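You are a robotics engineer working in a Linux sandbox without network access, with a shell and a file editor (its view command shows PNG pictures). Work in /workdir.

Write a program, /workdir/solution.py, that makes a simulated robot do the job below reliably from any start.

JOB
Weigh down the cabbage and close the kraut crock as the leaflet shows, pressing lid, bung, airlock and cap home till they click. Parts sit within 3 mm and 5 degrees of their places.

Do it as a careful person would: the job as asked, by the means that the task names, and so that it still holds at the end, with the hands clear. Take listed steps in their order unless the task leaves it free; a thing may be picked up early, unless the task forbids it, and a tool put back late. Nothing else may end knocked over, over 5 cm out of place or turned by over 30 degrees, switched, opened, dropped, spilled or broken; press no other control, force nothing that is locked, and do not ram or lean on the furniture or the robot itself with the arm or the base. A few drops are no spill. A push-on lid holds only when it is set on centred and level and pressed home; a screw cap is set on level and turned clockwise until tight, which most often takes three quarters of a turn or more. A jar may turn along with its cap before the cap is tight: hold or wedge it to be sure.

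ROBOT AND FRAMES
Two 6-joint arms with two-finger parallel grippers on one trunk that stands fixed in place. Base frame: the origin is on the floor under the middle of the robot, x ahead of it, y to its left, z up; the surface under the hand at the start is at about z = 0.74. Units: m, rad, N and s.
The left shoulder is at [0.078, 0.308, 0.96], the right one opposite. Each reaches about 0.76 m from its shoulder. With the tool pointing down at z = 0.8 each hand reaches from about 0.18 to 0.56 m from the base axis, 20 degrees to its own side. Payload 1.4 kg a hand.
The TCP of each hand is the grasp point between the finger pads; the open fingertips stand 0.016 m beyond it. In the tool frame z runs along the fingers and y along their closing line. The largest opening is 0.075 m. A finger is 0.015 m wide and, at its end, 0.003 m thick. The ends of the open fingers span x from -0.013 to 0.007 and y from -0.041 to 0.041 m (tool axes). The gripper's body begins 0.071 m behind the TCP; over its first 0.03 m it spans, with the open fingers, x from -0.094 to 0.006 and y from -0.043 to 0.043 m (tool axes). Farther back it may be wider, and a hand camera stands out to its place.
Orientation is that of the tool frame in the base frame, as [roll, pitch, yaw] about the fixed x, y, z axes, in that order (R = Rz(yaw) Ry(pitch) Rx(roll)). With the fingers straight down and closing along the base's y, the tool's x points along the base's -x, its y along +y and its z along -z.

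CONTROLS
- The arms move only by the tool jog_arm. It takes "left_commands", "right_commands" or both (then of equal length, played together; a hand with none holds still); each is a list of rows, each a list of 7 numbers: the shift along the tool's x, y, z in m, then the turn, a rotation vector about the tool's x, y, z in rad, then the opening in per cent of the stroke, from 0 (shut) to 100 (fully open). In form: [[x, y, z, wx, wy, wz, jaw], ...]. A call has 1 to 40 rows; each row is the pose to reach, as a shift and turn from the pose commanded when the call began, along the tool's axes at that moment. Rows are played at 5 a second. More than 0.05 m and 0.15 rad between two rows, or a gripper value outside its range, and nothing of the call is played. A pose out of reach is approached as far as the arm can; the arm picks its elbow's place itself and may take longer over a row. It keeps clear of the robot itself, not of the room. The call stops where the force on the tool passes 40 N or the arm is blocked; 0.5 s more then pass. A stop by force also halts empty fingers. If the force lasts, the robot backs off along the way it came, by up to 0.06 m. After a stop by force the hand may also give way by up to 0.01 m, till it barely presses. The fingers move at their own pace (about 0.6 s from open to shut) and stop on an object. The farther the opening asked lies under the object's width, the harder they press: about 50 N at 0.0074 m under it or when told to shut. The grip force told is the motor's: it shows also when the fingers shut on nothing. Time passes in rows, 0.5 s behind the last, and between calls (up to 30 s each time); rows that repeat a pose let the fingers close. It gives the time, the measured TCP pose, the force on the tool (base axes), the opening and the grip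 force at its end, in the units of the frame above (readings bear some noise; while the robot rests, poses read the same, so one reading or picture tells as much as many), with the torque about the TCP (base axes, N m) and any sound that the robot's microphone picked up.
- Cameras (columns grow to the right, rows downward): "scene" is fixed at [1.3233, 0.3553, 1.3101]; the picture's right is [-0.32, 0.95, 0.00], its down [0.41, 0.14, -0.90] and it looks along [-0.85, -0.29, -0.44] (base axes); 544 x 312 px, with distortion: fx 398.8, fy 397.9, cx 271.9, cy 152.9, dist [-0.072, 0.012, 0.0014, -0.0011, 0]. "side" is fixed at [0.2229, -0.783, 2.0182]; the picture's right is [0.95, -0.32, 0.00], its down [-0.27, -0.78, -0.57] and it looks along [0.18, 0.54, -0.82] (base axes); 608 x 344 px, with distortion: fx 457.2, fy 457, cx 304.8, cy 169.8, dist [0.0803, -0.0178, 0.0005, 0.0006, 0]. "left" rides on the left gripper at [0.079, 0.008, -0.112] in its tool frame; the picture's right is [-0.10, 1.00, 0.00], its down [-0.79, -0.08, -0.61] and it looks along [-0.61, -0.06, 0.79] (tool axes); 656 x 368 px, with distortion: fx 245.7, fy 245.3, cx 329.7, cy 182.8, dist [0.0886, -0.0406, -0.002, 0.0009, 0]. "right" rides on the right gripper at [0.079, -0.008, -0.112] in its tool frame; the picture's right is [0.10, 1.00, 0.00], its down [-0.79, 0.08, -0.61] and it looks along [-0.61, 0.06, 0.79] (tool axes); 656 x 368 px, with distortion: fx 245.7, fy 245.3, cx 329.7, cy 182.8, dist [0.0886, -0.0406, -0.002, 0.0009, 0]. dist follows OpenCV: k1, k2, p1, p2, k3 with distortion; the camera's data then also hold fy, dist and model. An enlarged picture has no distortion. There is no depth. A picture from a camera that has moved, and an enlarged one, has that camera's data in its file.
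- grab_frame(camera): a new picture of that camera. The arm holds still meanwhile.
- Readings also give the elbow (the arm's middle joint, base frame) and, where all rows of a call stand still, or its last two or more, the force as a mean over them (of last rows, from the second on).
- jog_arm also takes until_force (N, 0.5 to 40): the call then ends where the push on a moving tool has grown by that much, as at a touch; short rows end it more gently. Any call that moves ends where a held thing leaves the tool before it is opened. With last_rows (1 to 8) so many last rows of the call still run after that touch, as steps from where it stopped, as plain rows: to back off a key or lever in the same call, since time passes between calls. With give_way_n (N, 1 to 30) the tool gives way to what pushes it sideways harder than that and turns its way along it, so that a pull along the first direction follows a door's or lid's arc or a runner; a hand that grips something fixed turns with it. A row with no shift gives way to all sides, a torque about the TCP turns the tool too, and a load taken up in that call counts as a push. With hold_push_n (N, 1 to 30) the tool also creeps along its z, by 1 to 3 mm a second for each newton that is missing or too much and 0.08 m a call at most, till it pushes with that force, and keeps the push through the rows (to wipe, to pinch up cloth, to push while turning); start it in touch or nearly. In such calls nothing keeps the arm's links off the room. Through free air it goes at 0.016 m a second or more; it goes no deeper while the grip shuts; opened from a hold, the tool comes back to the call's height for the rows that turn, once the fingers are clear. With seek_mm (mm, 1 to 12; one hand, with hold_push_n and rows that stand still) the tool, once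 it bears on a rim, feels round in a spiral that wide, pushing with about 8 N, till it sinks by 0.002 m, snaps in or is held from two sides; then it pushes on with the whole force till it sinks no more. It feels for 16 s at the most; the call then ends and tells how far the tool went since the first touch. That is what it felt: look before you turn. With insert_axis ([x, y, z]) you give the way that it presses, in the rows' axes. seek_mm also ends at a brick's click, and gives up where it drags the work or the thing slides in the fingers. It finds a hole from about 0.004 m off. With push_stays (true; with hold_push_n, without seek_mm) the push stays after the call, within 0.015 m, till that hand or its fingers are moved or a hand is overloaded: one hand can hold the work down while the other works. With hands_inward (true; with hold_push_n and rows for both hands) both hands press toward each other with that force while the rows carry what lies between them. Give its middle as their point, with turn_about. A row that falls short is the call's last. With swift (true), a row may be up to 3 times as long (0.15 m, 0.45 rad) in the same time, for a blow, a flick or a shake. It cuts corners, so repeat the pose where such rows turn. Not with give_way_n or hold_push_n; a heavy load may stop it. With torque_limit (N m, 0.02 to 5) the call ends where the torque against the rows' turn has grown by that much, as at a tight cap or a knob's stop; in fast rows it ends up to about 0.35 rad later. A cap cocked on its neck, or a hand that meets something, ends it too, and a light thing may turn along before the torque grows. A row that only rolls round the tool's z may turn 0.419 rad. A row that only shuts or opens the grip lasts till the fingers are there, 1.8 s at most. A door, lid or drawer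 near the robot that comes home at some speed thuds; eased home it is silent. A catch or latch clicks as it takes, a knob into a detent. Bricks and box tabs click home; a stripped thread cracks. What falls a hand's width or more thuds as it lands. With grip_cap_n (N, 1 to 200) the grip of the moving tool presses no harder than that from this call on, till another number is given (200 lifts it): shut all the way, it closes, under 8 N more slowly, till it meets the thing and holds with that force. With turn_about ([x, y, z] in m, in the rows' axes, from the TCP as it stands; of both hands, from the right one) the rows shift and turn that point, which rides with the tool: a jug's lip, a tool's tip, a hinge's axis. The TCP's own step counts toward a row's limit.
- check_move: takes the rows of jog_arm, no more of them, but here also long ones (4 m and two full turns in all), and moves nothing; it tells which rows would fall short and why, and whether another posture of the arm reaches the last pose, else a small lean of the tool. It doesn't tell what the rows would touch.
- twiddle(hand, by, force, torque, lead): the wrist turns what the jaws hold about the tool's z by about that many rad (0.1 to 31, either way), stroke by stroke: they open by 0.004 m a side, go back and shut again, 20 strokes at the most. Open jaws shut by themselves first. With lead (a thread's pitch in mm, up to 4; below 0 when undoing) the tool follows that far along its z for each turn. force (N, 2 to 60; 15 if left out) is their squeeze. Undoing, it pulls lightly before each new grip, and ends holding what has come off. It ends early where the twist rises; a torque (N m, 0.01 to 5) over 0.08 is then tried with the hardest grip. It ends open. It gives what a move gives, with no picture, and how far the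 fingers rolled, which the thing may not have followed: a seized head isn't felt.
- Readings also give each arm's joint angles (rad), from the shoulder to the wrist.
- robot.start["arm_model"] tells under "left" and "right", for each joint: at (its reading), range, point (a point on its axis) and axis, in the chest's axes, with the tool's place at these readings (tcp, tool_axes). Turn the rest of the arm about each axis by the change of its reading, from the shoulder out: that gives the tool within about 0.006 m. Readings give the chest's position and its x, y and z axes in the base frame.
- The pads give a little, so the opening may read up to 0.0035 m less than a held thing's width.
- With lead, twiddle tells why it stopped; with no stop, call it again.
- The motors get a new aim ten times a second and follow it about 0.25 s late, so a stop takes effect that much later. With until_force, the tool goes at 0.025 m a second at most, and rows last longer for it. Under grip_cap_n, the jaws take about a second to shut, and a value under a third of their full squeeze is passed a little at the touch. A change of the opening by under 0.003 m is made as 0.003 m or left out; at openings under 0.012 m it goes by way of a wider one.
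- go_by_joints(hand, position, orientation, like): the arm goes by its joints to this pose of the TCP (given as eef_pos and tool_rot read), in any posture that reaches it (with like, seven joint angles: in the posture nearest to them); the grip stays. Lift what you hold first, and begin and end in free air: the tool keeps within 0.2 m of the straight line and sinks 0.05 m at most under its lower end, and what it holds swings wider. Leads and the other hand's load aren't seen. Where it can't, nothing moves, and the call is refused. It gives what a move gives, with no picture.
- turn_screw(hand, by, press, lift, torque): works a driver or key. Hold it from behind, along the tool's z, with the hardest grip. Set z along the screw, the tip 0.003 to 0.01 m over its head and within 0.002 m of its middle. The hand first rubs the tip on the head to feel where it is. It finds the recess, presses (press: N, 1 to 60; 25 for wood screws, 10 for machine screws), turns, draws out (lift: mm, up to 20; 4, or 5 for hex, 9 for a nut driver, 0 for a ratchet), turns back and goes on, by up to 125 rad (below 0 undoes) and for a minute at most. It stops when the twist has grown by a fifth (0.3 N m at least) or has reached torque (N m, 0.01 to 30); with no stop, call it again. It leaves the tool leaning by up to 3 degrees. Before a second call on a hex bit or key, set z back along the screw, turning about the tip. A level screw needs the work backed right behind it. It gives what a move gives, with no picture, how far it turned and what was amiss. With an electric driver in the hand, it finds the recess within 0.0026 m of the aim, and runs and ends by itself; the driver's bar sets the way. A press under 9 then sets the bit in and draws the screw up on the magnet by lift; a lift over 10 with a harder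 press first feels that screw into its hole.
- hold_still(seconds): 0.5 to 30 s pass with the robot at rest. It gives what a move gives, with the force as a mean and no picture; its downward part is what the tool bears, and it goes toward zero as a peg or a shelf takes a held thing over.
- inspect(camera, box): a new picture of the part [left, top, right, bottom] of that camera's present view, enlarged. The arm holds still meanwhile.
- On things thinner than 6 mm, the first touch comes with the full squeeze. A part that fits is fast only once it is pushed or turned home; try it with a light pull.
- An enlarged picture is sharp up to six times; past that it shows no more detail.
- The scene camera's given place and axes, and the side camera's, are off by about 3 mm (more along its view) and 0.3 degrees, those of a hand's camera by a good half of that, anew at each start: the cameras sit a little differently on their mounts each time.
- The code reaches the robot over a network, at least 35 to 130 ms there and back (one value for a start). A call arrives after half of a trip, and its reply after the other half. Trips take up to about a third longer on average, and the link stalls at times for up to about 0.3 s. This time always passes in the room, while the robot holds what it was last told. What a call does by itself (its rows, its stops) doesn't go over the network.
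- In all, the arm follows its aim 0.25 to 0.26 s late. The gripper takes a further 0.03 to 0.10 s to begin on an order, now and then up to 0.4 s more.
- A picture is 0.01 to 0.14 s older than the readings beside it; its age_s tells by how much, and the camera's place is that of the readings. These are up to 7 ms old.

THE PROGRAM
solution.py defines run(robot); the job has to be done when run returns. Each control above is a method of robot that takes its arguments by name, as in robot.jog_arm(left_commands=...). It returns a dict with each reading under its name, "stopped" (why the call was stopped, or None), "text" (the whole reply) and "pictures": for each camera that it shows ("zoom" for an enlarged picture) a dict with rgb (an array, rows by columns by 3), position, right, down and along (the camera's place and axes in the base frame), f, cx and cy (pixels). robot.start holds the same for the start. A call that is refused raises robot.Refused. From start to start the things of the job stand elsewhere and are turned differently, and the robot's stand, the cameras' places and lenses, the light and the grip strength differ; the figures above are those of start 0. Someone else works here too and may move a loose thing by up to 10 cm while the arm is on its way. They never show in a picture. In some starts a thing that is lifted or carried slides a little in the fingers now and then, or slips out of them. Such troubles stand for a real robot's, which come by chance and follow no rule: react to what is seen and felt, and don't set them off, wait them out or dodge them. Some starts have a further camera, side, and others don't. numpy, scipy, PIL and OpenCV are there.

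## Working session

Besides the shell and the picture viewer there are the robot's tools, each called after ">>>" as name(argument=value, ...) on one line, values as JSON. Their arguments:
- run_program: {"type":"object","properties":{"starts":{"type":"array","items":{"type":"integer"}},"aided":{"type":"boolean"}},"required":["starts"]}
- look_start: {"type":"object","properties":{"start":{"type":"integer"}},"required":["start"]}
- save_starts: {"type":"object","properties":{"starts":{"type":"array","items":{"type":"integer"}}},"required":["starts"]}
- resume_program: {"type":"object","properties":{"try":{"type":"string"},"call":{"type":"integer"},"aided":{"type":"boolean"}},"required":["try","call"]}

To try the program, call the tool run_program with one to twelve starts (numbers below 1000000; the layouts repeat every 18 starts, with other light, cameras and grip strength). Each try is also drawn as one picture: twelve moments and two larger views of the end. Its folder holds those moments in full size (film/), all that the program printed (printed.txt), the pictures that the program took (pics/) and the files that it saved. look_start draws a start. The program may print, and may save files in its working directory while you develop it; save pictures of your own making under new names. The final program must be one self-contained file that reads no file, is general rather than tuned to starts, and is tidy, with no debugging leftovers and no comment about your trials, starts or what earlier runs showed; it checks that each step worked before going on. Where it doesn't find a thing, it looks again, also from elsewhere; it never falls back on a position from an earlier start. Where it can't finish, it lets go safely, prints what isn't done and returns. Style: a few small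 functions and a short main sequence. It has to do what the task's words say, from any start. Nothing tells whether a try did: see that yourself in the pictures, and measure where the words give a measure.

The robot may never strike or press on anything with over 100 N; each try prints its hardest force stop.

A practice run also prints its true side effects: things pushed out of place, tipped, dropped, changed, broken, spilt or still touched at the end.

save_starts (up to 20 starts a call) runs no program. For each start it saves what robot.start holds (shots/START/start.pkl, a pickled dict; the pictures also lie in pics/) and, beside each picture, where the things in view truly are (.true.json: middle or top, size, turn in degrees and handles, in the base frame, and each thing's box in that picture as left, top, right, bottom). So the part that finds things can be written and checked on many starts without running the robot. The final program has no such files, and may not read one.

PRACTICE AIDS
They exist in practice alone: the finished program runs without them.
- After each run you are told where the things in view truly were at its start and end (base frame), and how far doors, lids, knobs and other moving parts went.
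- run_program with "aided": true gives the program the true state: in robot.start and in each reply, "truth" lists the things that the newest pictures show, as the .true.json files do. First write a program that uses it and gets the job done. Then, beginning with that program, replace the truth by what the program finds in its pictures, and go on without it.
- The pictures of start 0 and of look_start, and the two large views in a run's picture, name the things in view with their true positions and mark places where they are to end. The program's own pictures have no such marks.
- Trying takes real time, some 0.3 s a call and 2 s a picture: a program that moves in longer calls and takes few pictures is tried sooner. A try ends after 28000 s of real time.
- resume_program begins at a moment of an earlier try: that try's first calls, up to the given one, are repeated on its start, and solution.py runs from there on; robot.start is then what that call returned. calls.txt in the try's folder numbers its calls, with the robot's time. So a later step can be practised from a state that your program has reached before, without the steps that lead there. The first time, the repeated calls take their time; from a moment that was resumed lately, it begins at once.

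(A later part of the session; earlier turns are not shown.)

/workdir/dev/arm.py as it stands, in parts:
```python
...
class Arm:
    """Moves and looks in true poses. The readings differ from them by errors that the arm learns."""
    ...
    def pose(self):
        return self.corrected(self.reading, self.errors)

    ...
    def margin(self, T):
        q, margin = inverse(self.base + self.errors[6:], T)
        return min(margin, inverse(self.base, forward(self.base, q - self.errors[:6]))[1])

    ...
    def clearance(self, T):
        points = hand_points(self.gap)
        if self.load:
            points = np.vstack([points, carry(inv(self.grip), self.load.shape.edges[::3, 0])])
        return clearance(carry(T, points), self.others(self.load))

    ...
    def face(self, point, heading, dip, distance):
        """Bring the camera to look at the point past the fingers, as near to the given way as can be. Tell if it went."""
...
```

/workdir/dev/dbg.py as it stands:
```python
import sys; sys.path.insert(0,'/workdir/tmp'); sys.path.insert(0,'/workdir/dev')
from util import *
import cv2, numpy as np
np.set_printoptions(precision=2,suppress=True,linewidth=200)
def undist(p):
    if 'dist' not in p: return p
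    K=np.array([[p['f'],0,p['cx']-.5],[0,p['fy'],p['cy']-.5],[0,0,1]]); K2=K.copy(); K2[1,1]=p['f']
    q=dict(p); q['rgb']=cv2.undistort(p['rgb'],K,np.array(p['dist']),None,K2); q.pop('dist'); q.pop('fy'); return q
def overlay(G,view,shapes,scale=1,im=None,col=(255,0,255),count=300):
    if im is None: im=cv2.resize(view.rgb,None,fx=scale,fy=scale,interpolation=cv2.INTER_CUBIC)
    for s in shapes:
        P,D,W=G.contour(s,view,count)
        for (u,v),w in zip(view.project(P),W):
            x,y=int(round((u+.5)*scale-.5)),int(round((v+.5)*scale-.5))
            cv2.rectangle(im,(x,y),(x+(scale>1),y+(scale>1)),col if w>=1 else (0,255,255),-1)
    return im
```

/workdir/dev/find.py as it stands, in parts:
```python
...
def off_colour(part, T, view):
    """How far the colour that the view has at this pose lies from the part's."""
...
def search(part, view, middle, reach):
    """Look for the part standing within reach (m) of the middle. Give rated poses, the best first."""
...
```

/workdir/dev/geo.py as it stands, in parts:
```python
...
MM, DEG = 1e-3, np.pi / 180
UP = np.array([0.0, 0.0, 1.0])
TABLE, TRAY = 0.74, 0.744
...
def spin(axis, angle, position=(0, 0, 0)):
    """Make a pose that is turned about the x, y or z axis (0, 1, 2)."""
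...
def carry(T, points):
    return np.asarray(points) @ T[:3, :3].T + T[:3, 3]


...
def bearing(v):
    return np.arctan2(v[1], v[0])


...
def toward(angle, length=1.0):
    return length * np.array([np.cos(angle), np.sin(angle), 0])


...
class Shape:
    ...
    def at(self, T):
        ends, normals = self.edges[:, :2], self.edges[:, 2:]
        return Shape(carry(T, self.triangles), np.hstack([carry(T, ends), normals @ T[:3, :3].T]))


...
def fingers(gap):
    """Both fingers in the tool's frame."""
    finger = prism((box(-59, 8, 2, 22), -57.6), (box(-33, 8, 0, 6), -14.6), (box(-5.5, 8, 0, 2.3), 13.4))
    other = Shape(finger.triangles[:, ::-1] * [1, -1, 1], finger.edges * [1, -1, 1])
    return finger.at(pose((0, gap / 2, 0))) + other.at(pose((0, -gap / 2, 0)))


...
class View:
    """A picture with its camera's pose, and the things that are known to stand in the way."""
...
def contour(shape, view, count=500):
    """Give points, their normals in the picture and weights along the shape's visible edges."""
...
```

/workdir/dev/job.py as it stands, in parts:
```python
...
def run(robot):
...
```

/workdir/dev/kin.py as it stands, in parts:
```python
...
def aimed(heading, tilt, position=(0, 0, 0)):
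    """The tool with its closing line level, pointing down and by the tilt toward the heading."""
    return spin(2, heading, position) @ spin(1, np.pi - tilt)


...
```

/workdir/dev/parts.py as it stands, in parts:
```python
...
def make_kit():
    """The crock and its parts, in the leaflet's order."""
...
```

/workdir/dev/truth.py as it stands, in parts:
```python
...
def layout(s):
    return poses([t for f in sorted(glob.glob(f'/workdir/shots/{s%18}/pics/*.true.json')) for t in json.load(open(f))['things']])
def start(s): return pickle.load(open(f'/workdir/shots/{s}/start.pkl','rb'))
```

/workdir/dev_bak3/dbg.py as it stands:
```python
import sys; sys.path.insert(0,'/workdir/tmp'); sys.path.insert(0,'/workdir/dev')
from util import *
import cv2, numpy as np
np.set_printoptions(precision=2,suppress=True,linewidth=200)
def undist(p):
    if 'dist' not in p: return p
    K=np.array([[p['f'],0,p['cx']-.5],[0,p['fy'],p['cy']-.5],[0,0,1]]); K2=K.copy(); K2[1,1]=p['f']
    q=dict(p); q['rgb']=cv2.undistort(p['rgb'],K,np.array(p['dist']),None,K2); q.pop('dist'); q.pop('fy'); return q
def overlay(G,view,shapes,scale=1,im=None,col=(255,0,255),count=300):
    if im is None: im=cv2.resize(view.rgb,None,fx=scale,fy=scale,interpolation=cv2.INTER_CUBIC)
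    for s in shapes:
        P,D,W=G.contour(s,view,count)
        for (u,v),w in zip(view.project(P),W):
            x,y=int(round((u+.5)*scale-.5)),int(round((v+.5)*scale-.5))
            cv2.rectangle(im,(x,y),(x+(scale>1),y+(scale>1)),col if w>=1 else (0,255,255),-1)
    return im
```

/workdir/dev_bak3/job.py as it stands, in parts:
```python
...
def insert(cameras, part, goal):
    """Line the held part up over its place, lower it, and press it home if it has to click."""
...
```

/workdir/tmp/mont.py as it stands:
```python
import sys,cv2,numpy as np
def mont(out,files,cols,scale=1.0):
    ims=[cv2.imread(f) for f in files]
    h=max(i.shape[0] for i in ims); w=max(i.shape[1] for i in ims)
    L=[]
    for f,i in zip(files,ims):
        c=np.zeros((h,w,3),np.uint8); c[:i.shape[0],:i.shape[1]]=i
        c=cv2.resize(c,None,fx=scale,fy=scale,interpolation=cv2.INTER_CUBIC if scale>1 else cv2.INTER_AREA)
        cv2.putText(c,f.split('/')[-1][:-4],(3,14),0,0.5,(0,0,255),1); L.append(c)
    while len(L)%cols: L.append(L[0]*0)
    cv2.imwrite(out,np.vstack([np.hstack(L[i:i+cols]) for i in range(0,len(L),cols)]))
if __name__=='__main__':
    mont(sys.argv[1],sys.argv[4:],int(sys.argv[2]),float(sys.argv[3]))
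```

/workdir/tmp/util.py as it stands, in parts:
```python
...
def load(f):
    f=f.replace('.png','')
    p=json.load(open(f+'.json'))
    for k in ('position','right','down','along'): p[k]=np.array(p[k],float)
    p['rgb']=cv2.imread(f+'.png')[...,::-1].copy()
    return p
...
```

```bash
cd /workdir && ls runs/023_start38/pics | head -50 | tr '\n' ' '; ls runs/023_start38/v0[0-3]*; python3 tmp/mont.py tmp/m.png 2 1 runs/023_start38/pics/00[12]_*.png runs/023_start38/v039*.jpg runs/023_start38/pics/08[78]*.png
```

```text
000_left.json 000_left.png 000_right.json 000_right.png 000_scene.json 000_scene.png 000_side.json 000_side.png 001_zoom.json 001_zoom.png 002_zoom.json 002_zoom.png 003_zoom.json 003_zoom.png 004_zoom.json 004_zoom.png 008_zoom.json 008_zoom.png 010_zoom.json 010_zoom.png 013_zoom.json 013_zoom.png 015_zoom.json 015_zoom.png 018_zoom.json 018_zoom.png 020_zoom.json 020_zoom.png 023_zoom.json 023_zoom.png 028_zoom.json 028_zoom.png 030_zoom.json 030_zoom.png 033_zoom.json 033_zoom.png 035_zoom.json 035_zoom.png 038_zoom.json 038_zoom.png 040_zoom.json 040_zoom.png 043_zoom.json 043_zoom.png 047_zoom.json 047_zoom.png 050_zoom.json 050_zoom.png 054_zoom.json 054_zoom.png runs/023_start38/v007_001.jpg
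runs/023_start38/v009_002.jpg
runs/023_start38/v011_003.jpg
runs/023_start38/v013_004.jpg
runs/023_start38/v015_005.jpg
runs/023_start38/v017_006.jpg
runs/023_start38/v019_007.jpg
runs/023_start38/v022_008.jpg
runs/023_start38/v024_009.jpg
runs/023_start38/v026_010.jpg
runs/023_start38/v028_011.jpg
runs/023_start38/v030_012.jpg
runs/023_start38/v032_013.jpg
runs/023_start38/v034_014.jpg
runs/023_start38/v039_015.jpg
```

```bash
cd /workdir && python3 tmp/mont.py tmp/m.png 2 1 runs/023_start38/pics/002_zoom.png runs/023_start40/pics/002_zoom.png runs/023_start38/v039_015.jpg runs/023_start40/v039*.jpg runs/023_start40/v007*.jpg runs/023_start40/v022*.jpg
```

```text
(no output)
```

View /workdir/tmp/m.png

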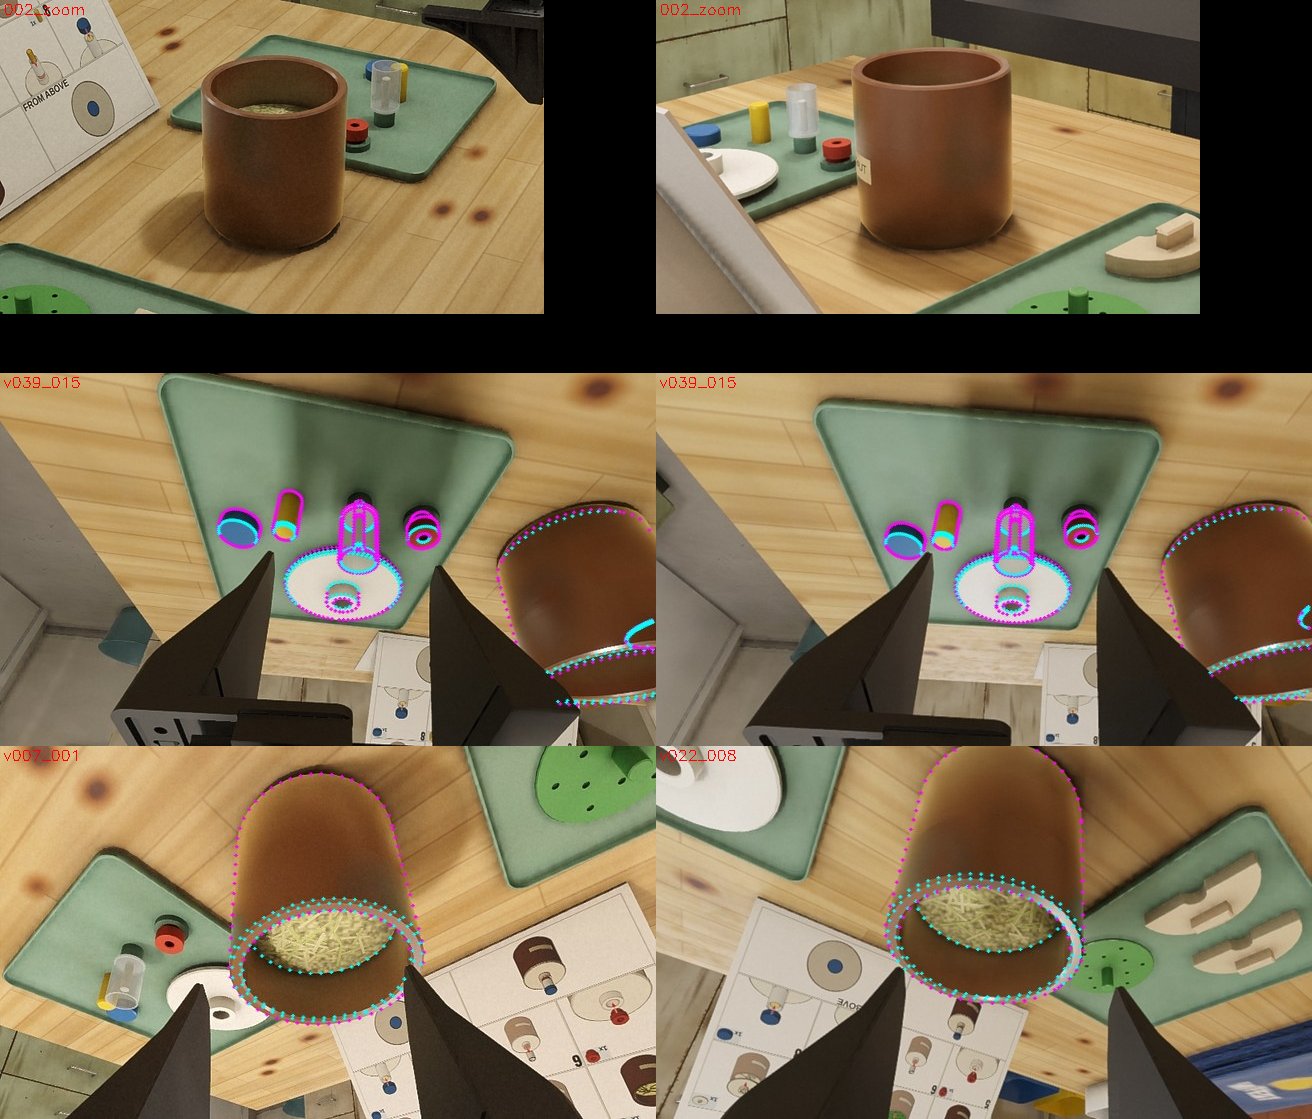

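```bash
cd /workdir && python3 tmp/mont.py tmp/m.png 4 0.5 runs/023_start38/v0[0-3][0-9]_0{01,02,03,04,05,06,07,08,09,10,11,12,13,14}.jpg runs/023_start38/pics/000_side.png runs/023_start38/pics/000_scene.png 2>&1 | tail -1; cat tmp/fitshape.py | head -30
```

```text
import sys; sys.path.insert(0,'/workdir/dev')
from dbg import *
from parts import *
import pickle
def views(d):
    L=[]
    with open(f'/workdir/runs/{d}/views.pkl','rb') as f:
        while True:
            try: L.append(pickle.load(f))
            except EOFError: return L
def mk(v):
    T=v['T']; w=View(dict(position=T[:3,3],right=T[:3,0],down=T[:3,1],along=T[:3,2],f=v['f'],cx=v['centre'][0]+.5,cy=v['centre'][1]+.5,rgb=cv2.imdecode(v['jpg'],1)))
    i=v['info']
    if 'hand' in i: w.blockers=[fingers(i['gap']).at(i['hand'])]
    return w
def cost(shape,T,w):
    J,wt,off,clear=edge_terms(shape,T,w,1.5)
    return np.average((clear*np.exp(-.5*(off/1.3)**2)).max(1),weights=wt)
def fit(make,p0,data,rounds=4,sp=spread(3,3,1.5)):
    p=np.array(p0,float)
    for r in range(rounds):
        data=[(w,refine(make(*p),T,[w],T,sp)[0]) for w,T in data]
        sc=lambda p:np.mean([cost(make(*p),T,w) for w,T in data])
        best=sc(p)
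        for i in range(len(p)):
            for d in (1,-1,.4,-.4):
                q=p.copy(); q[i]+=d; s=sc(q)
                if s>best: best,p=s,q
        print(r,p,round(best,3),[round(cost(make(*p),T,w),2) for w,T in data])
    return p,data
```

View /workdir/tmp/m.png

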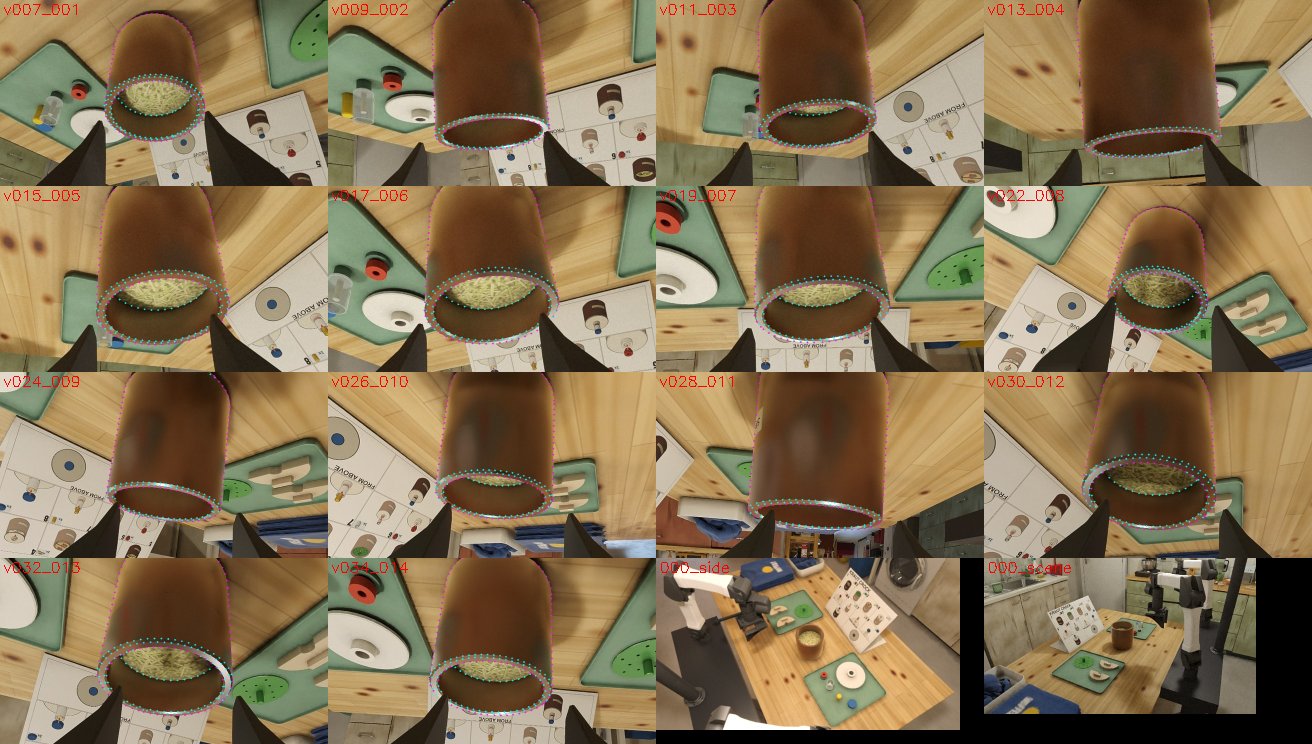

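```bash
cd /workdir && python3 - <<'EOF'
import json,glob,sys,pickle
sys.path.insert(0,'/workdir/dev')
from kin import *
np.set_printoptions(precision=2,suppress=True,linewidth=200)
for s in range(18):
    t=json.load(open(glob.glob(f'shots/{s}/pics/*scene.true.json')[0]))
    t=t if isinstance(t,list) else t.get('things',t)
    st=pickle.load(open(f'shots/{s}/start.pkl','rb'))
    c=[x for x in t if x['name']=='kraut crock'][0] if isinstance(t,list) else t['kraut crock']
    m=np.array(c['middle'])
    if s==0: print(c, [x['name'] for x in t])
    print(s,m,'label',round((c['turned']-90+180)%360-180) if 'turned' in c else c, {k:round(bearing(np.array(p['position'])-m)/DEG) for k,p in st['pictures'].items() if k in('scene','side')}, [ (x['name'],x['middle']) for x in t if 'leaf' in x['name']])
EOF
```

```text
Traceback (most recent call last):
  File "<stdin>", line 10, in <module>
KeyError: 'middle'
```

```bash
cd /workdir && cat dev/truth.py; head -c 500 shots/0/pics/*scene.true.json
```

```text
import json,glob,pickle,numpy as np
from geo import *
NAMES={'kraut crock':'crock','brine plate':'plate','stone weight':'stone','airlock bell':'bell','crock lid':'lid','bung':'bung','airlock cup':'cup','dust cap':'cap'}
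def poses(things):
    out={}
    for t in things:
        k=NAMES.get(t['name'])
        if not k: continue
        T=pose([*t['centre'][:2],t['foot_top_z'][0]],[0,0,t['yaw']*DEG])
        if k=='stone':
            T=T@pose([0,-0.0315,0])
            if 'stone' in out and abs(out['stone']-T).max()>0.01: k='stone2'
        out[k]=T
    return out
def layout(s):
    return poses([t for f in sorted(glob.glob(f'/workdir/shots/{s%18}/pics/*.true.json')) for t in json.load(open(f))['things']])
def start(s): return pickle.load(open(f'/workdir/shots/{s}/start.pkl','rb'))
{"time_s": 0.0, "things": [{"name": "kraut crock", "centre": [0.554, 0.012, 0.82], "size": [0.152, 0.152, 0.16], "yaw": -135.0, "tilt": 0, "foot_top_z": [0.74, 0.9], "box": [207, 141, 272, 215]}, {"name": "brine plate", "centre": [0.625, 0.265, 0.762], "size": [0.126, 0.126, 0.036], "yaw": -90.0, "tilt": 0, "foot_top_z": [0.744, 0.78], "box": [307, 230, 366, 268]}, {"name": "stone weight", "centre": [0.47, 0.351, 0.761], "size": [0.122, 0.06, 0.034], "yaw": 0.0, "tilt": 0, "foot_top_z": [0.744, 
```

```bash
cd /workdir && python3 - <<'EOF'
import json,glob,sys,pickle
sys.path.insert(0,'/workdir/dev')
from kin import *
import truth
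np.set_printoptions(precision=2,suppress=True,linewidth=200)
names=set()
for s in range(18):
    L=truth.layout(s); st=truth.start(s); m=L['crock'][:3,3]
    for f in glob.glob(f'shots/{s}/pics/*.true.json'): names|={t['name'] for t in json.load(open(f))['things']}
    print(s,m[:2],'label',round((bearing(L['crock'][:3,0])/DEG-90+180)%360-180), {k:round(bearing(np.array(p['position'])-m)/DEG) for k,p in st['pictures'].items() if k in('scene','side')})
print(names)
EOF
```

```text
0 [0.55 0.01] label 135 {'scene': 24, 'side': -113}
1 [ 0.52 -0.03] label -91 {'scene': -125, 'side': -119}
2 [0.56 0.03] label -3 {'scene': -51, 'side': 120}
3 [0.54 0.02] label -53 {'scene': -104, 'side': -120}
4 [ 0.56 -0.01] label -39 {'scene': -53, 'side': -109}
5 [ 0.54 -0.01] label 90 {'scene': -100, 'side': -109}
6 [0.56 0.01] label 171 {'scene': 43, 'side': 109}
7 [0.34 0.45] label -90 {'scene': 165, 'side': -171}
8 [ 0.53 -0.03] label 162 {'scene': 116, 'side': -119}
9 [0.54 0.06] label 133 {'scene': -48, 'side': 113}
10 [0.53 0.06] label -33 {'scene': 124, 'side': -109}
11 [0.59 0.08] label -128 {'scene': 56, 'side': -117}
12 [ 0.52 -0.03] label 158 {'scene': 126, 'side': -129}
13 [0.55 0.04] label 106 {'scene': 57, 'side': -113}
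14 [0.61 0.06] label -46 {'scene': 121, 'side': -118}
15 [0.56 0.08] label -33 {'scene': 53, 'side': -128}
16 [0.56 0.05] label 167 {'scene': -112, 'side': 131}
17 [ 0.55 -0.06] label 13 {'scene': -131, 'side': 113}
{'airlock cup', 'kraut crock', 'dust cap', 'kraut crock leaflet', 'crock weights tray', 'crock lid', 'brine plate', 'bung', 'stone weight', 'airlock parts tray', 'airlock bell'}
```

>>> look_start(start=38)

```text
t: 0.0
left_eef_pos: [0.255, 0.0965, 1.0136]
left_tool_rot: [-3.135, -0.002, 3.138]
left_contact_force: [-0.5, -0.6, 0.7]
left_moment: [-0.03, 0.01, 0.0]
left_finger_gap: 0.0749
left_finger_force: 0.0
left_joint angles: [0.702, 0.164, 0.0, 1.513, 1.461, 1.564, 0.698]
left_elbow: [0.108, 0.2591, 1.2201]
right_eef_pos: [0.2417, -0.4841, 1.0127]
right_tool_rot: [-3.132, -0.002, 3.14]
right_contact_force: [0.8, -0.7, 0.2]
right_moment: [-0.02, -0.05, 0.01]
right_finger_gap: 0.0749
right_finger_force: 0.1
right_joint angles: [-0.679, 0.073, 0.0, 1.62, 1.443, 1.58, -0.677]
right_elbow: [0.091, -0.3251, 1.223]
chest position: [-0.0001, 0.0001, 0.9601]
chest axes: [[1.0, 0.0, 0.0], [0.0, 1.0, 0.0], [0.0, 0.0, 1.0]]
pictures: runs/024_start38/pics/000_scene.png, runs/024_start38/pics/000_right.png, runs/024_start38/pics/000_left.png, runs/024_start38/pics/000_side.png
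```

```bash
cd /workdir && python3 tmp/mont.py tmp/m.png 2 1 runs/024_start38/pics/000_scene.png runs/024_start38/pics/000_side.png; grep -h -o '{"name": "kraut crock leaflet[^}]*}' shots/{0,2,7,17}/pics/*side.true.json; ls runs/024_start38/pics; cat runs/024_start38/pics/000_side.json | head -c 900
```

```text
{"name": "kraut crock leaflet", "centre": [0.584, 0.616, 0.873], "size": [0.42, 0.193, 0.265], "yaw": -40.0, "tilt": 0, "foot_top_z": [0.74, 1.005], "box": [130, 67, 262, 189]}
000_left.json
000_left.png
000_right.json
000_right.png
000_scene.json
000_scene.png
000_side.json
000_side.png
{"position": [0.2451, -0.5166, 1.7578], "right": [0.8722, -0.4892, 0.0], "down": [-0.4057, -0.7232, -0.5589], "along": [0.2734, 0.4874, -0.8292], "f": 399.8, "cx": 304.8, "cy": 169.8, "fy": 399.7, "dist": [0.0803, -0.0178, 0.0005, 0.0006, 0], "model": "radial", "age_s": 0.094}
```

View /workdir/tmp/m.png

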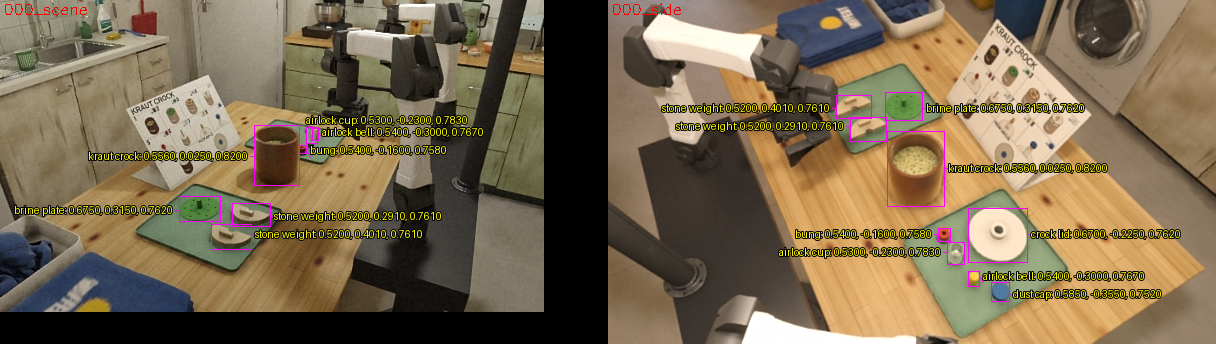

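```bash
cd /workdir && cat > tmp/x1.py <<'EOF'
import sys; sys.path.insert(0,'/workdir/dev')
import builtins; builtins.log=lambda *a:None
from arm import *
import truth
np.set_printoptions(precision=2,suppress=True,linewidth=200)
class R: pass
for s in (2,17,14,10,4,7):
    L=truth.layout(s); r=R(); r.start=truth.start(s); kit=make_kit(); kit[0].pose=L['crock']
    m=carry(L['crock'],0.07*UP)
    for side,sg in(('left',1),('right',-1)):
        a=Arm(r,side,kit); out=[]
        for dip,dist in((35,.22),(45,.25),(45,.3),(55,.3)):
            got=[]; a.travel=got.append
            a.face(m,bearing(m)-sg*125*DEG,dip*DEG,dist)
            if got:
                e=(got[0]@a.mount)[:3,3]-m; out.append((round((bearing(e)-bearing(m))/DEG),round(np.arcsin(e[2]/norm(e))/DEG),round(norm(e),2)))
            else: out.append(None)
        print(s,side,out)
EOF
python3 tmp/x1.py
```

```text
2 left [(85, 15, np.float64(0.3)), (100, 35, np.float64(0.33)), (100, 35, np.float64(0.34)), (100, 35, np.float64(0.34))]
2 right [(-100, 35, np.float64(0.36)), (-115, 45, np.float64(0.33)), (-100, 35, np.float64(0.34)), (-100, 35, np.float64(0.34))]
17 left [(100, 15, np.float64(0.3)), (100, 25, np.float64(0.33)), (100, 25, np.float64(0.34)), (115, 35, np.float64(0.34))]
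17 right [(-85, 15, np.float64(0.3)), (-100, 45, np.float64(0.33)), (-100, 35, np.float64(0.34)), (-100, 35, np.float64(0.34))]
14 left [(100, 15, np.float64(0.3)), (100, 25, np.float64(0.33)), (100, 25, np.float64(0.34)), (115, 35, np.float64(0.34))]
14 right [(-100, 15, np.float64(0.3)), (-115, 25, np.float64(0.33)), (-115, 35, np.float64(0.38)), (-115, 35, np.float64(0.38))]
10 left [(85, 15, np.float64(0.3)), (100, 45, np.float64(0.33)), (100, 45, np.float64(0.34)), (100, 45, np.float64(0.34))]
10 right [(-100, 35, np.float64(0.36)), (-115, 45, np.float64(0.33)), (-100, 35, np.float64(0.34)), (-100, 35, np.float64(0.34))]
4 left [(100, 35, np.float64(0.36)), (100, 35, np.float64(0.33)), (100, 35, np.float64(0.34)), (100, 35, np.float64(0.34))]
4 right [(-100, 35, np.float64(0.36)), (-115, 45, np.float64(0.33)), (-100, 35, np.float64(0.34)), (-100, 35, np.float64(0.34))]
7 left [(70, 35, np.float64(0.36)), (70, 45, np.float64(0.33)), (70, 45, np.float64(0.34)), (55, 65, np.float64(0.3))]
7 right [(-130, 15, np.float64(0.36)), None, None, None]
```

```bash
cd /workdir && cat > tmp/x2.py <<'EOF'
import sys; sys.path.insert(0,'/workdir/dev')
import builtins; builtins.log=lambda *a:None
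from arm import *
import truth
np.set_printoptions(precision=2,suppress=True,linewidth=200)
class R: pass
for s in (2,17,14,10):
    L=truth.layout(s); r=R(); r.start=truth.start(s); kit=make_kit(); kit[0].pose=L['crock']
    m=carry(L['crock'],0.11*UP)
    for side,sg in(('left',1),('right',-1)):
        a=Arm(r,side,kit); out=[]
        for b,dip,dist,aside in product(range(50,111,5),(10,15,20,30),(.2,.24,.28,.32),(0,15,30,40)):
            heading=bearing(m)+sg*b*DEG+np.pi; down=dip*DEG
            eye=m-dist*(toward(heading,np.cos(down))-np.sin(down)*UP)
            T=aimed(heading+sg*aside*DEG,69*DEG-down,eye)@pose(-a.mount[:3,3])
            if T[2,3]>TABLE+.11 and a.margin(T)>.1 and a.clearance(T)>.05:
                # wall bearing seen at 65 degrees of incidence
                d=dist*np.cos(down); edge=b-(65-np.arcsin(.076/d*np.sin(65*DEG))/DEG)
                out.append((round(edge),b,dip,dist,aside))
        print(s,side,sorted(out)[:4])
EOF
python3 tmp/x2.py
```

```text
2 left [(24, 75, 10, 0.28, 40), (28, 80, 10, 0.32, 30), (28, 80, 10, 0.32, 40), (28, 80, 15, 0.32, 40)]
2 right [(29, 80, 10, 0.28, 40), (33, 85, 10, 0.32, 30), (33, 85, 10, 0.32, 40), (33, 85, 15, 0.32, 40)]
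17 left [(33, 85, 10, 0.32, 40), (34, 85, 10, 0.28, 30), (34, 85, 10, 0.28, 40), (38, 90, 10, 0.32, 15)]
17 right [(23, 75, 10, 0.32, 40), (24, 75, 10, 0.28, 30), (24, 75, 10, 0.28, 40), (25, 75, 15, 0.28, 40)]
14 left [(33, 85, 10, 0.32, 30), (33, 85, 10, 0.32, 40), (34, 85, 10, 0.28, 30), (34, 85, 10, 0.28, 40)]
14 right [(43, 95, 10, 0.32, 30), (43, 95, 10, 0.32, 40), (44, 95, 10, 0.28, 30), (44, 95, 10, 0.28, 40)]
10 left [(18, 70, 10, 0.32, 40), (19, 70, 10, 0.28, 30), (19, 70, 10, 0.28, 40), (20, 70, 15, 0.28, 40)]
10 right [(29, 80, 10, 0.28, 40), (33, 85, 10, 0.32, 30), (33, 85, 10, 0.32, 40), (33, 85, 15, 0.32, 40)]
```

```bash
cd /workdir && cat dev/dbg.py; grep -n "^3[5-9]\|^ *3[5-9]" runs/023_start38/calls.txt | cut -c1-200; ls runs/023_start38/pics/0[5-6]*.png
```

```text
import sys; sys.path.insert(0,'/workdir/tmp'); sys.path.insert(0,'/workdir/dev')
from util import *
import cv2, numpy as np
np.set_printoptions(precision=2,suppress=True,linewidth=200)
def undist(p):
    if 'dist' not in p: return p
    K=np.array([[p['f'],0,p['cx']-.5],[0,p['fy'],p['cy']-.5],[0,0,1]]); K2=K.copy(); K2[1,1]=p['f']
    q=dict(p); q['rgb']=cv2.undistort(p['rgb'],K,np.array(p['dist']),None,K2); q.pop('dist'); q.pop('fy'); return q
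def overlay(G,view,shapes,scale=1,im=None,col=(255,0,255),count=300):
    if im is None: im=cv2.resize(view.rgb,None,fx=scale,fy=scale,interpolation=cv2.INTER_CUBIC)
    for s in shapes:
        P,D,W=G.contour(s,view,count)
        for (u,v),w in zip(view.project(P),W):
            x,y=int(round((u+.5)*scale-.5)),int(round((v+.5)*scale-.5))
            cv2.rectangle(im,(x,y),(x+(scale>1),y+(scale>1)),col if w>=1 else (0,255,255),-1)
    return im
35:35 62.4 s jog_arm
36:36 65.6 s jog_arm
37:37 65.7 s inspect
38:38 75.1 s jog_arm
39:39 75.2 s inspect
350:350 585.2 s jog_arm
runs/023_start38/pics/050_zoom.png
runs/023_start38/pics/054_zoom.png
runs/023_start38/pics/056_zoom.png
runs/023_start38/pics/064_zoom.png
runs/023_start38/pics/067_zoom.png
runs/023_start38/pics/069_zoom.png
```

```bash
cd /workdir && cat tmp/util.py | head -30; cat > tmp/x3.py <<'EOF'
import sys; sys.path.insert(0,'/workdir/dev')
import builtins; builtins.log=lambda *a:None
from dbg import *
from arm import *
import truth, pickle, json
from PIL import Image
def handview(run,pic,cp,side):
    st=pickle.load(open(f'runs/{run}/cp_{cp}.pkl','rb')); a=Arm.__new__(Arm); a.__dict__.update(st['arms'][side])
    p=json.load(open(f'runs/{run}/pics/{pic}_zoom.json')); p['rgb']=np.array(Image.open(f'runs/{run}/pics/{pic}_zoom.png').convert('RGB'))
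    v=View(p); a.reading=v.T@inv(a.told_mount); v.T=a.pose@a.mount; v.blockers=[fingers(0.075).at(a.pose)]
    return v,st
if __name__=='__main__':
    v,st=handview('023_start38','054',39,0)
    kit=make_kit(); c=st['kit'][0][0][:3,3]; point=c+carry(spin(2,bearing(c)),(-.03,.28,.004))
    fits=search(kit[2],v,point,.24)
    for T,r in fits: print(T[:3,3],round(bearing(T[:3,0])/DEG),round(r,2),round(off_colour(kit[2],T,v),2),len(contour(kit[2].shape.at(T),v)[0]))
    cv2.imwrite('tmp/m.png',overlay(sys.modules['geo'],v,[kit[2].shape.at(T) for T,r in fits[:4]],2)[...,::-1])
EOF
python3 tmp/x3.py
```

```text
import json,cv2,numpy as np
def load(f):
    f=f.replace('.png','')
    p=json.load(open(f+'.json'))
    for k in ('position','right','down','along'): p[k]=np.array(p[k],float)
    p['rgb']=cv2.imread(f+'.png')[...,::-1].copy()
    return p
def project(p,X):
    d=np.asarray(X,float)-p['position']; z=d@p['along']
    x,y=(d@p['right'])/z,(d@p['down'])/z
    if 'dist' in p:
        k1,k2,p1,p2,k3=p['dist']; r2=x*x+y*y; g=1+k1*r2+k2*r2*r2
        x,y=x*g+2*p1*x*y+p2*(r2+2*x*x),y*g+p1*(r2+2*y*y)+2*p2*x*y
    return np.stack([p['cx']+p['f']*x,p['cy']+p.get('fy',p['f'])*y],-1)
def rectify(p,c,r0,z0,z1,ppm=8,step=5):
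    v=np.array([c[0],c[1],0])-p['position']; v[2]=0; v/=np.linalg.norm(v); s=np.array([v[1],-v[0],0])
    rr=np.arange(-r0*ppm,r0*ppm)/ppm; zz=np.arange(z1*ppm,z0*ppm,-1)/ppm
    X=np.array([c[0],c[1],0.74])+rr[None,:,None]*s*1e-3+zz[:,None,None]*np.array([0,0,1e-3])
    uv=project(p,X).astype(np.float32)
    im=cv2.remap(p['rgb'],uv[...,0],uv[...,1],cv2.INTER_CUBIC)
    ov=im.copy()
    for r in range(-r0//step*step,r0,step):
        x=int((r+r0)*ppm); cv2.line(ov,(x,0),(x,im.shape[0]),(255,255,255),1); cv2.putText(im,str(r),(x,12),0,0.35,(0,0,0),1)
    for z in range(z0//step*step,z1,step):
        y=int((z1-z)*ppm); cv2.line(ov,(0,y),(im.shape[1],y),(255,255,255),1); cv2.putText(im,str(z),(0,y),0,0.35,(0,0,0),1)
    return cv2.addWeighted(im,0.8,ov,0.2,0)
def save(f,im): cv2.imwrite(f,im[...,::-1])
def hcat(L):
    h=max(i.shape[0] for i in L)
    return np.hstack([np.pad(i,((0,h-i.shape[0]),(0,0),(0,0))) for i in L])
[0.72 0.22 0.74] 179 0.44 0.13 264
[0.78 0.23 0.74] 85 0.3 0.26 466
[0.82 0.17 0.74] 126 0.29 0.1 362
[0.73 0.24 0.74] -150 0.22 0.07 376
[0.71 0.24 0.74] -123 0.2 0.15 401
[0.7  0.39 0.74] -41 0.17 0.24 331
[0.69 0.38 0.74] 123 -0.05 0.46 349
[0.7  0.37 0.74] 106 -0.09 0.48 385
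```

View /workdir/tmp/m.png

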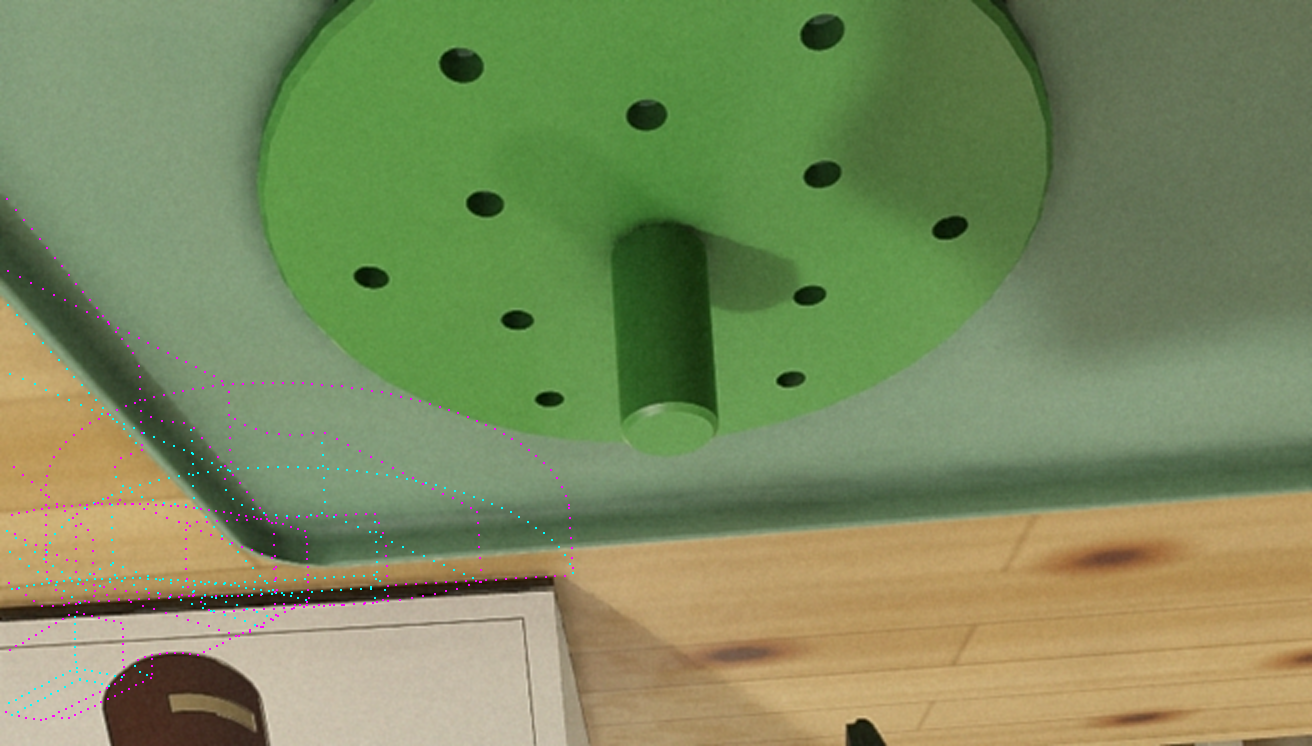

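```bash
cd /workdir && sed -i "s/'054',39/'047',39/; s/fits\[:4\]\],2)/fits[:3]],1.5)/" tmp/x3.py && python3 - <<'EOF'
import json,glob
for f in sorted(glob.glob('/workdir/runs/023_start38/pics/0[3-5]*_zoom.json')):
    p=json.load(open(f)); print(f[-13:],p['position'],round(p['f']))
EOF
```

```text
030_zoom.json [0.2962, -0.1404, 0.9962] 468
033_zoom.json [0.4034, -0.2242, 1.0222] 468
035_zoom.json [0.5461, -0.2556, 0.9591] 492
038_zoom.json [0.4478, -0.1759, 1.0416] 456
040_zoom.json [0.3331, -0.0394, 1.0421] 457
043_zoom.json [0.2725, 0.0651, 1.0497] 486
047_zoom.json [0.2868, 0.3041, 1.0123] 320
050_zoom.json [0.3065, -0.254, 1.0087] 322
054_zoom.json [0.4824, 0.3215, 0.8877] 627
056_zoom.json [0.5363, 0.3245, 0.8389] 517
```

```bash
cd /workdir && python3 tmp/x3.py
```

```text
[0.79 0.54 0.74] -138 0.89 0.2 22
[0.53 0.26 0.74] -1 0.78 0.05 285
[0.53 0.37 0.74] 2 0.65 0.03 354
[0.75 0.56 0.74] -100 0.43 0.16 161
[0.7  0.22 0.74] 179 0.33 0.14 195
[0.71 0.38 0.74] -53 0.33 0.27 95
[0.77 0.4  0.74] 78 0.3 0.27 94
[0.7  0.15 0.74] 165 0.0 0.2 7
```

View /workdir/tmp/m.png

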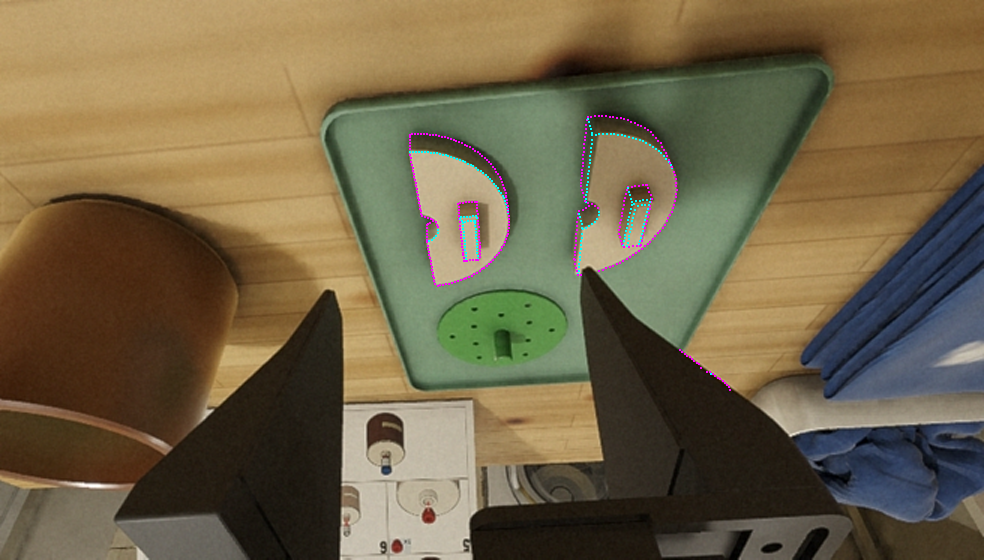

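```bash
cd /workdir && python3 - <<'EOF'
import json,glob,subprocess
L=[]
for f in sorted(glob.glob('/workdir/runs/023_start38/pics/*_zoom.json')):
    p=json.load(open(f))
    if abs(p['position'][1])>0.6 or p['position'][2]>1.25: print(f[-13:],p['position'],round(p['f'])); L.append(f.replace('.json','.png'))
subprocess.run(['python3','tmp/mont.py','tmp/m.png','3','0.8',*L])
EOF
```

```text
001_zoom.json [0.027, 1.102, 1.4759] 381
002_zoom.json [0.027, 1.102, 1.4759] 1286
107_zoom.json [0.027, 1.102, 1.4759] 381
109_zoom.json [0.027, 1.102, 1.4759] 1340
130_zoom.json [0.027, 1.102, 1.4759] 381
131_zoom.json [0.2451, -0.5166, 1.7578] 407
132_zoom.json [0.2451, -0.5166, 1.7578] 1172
```

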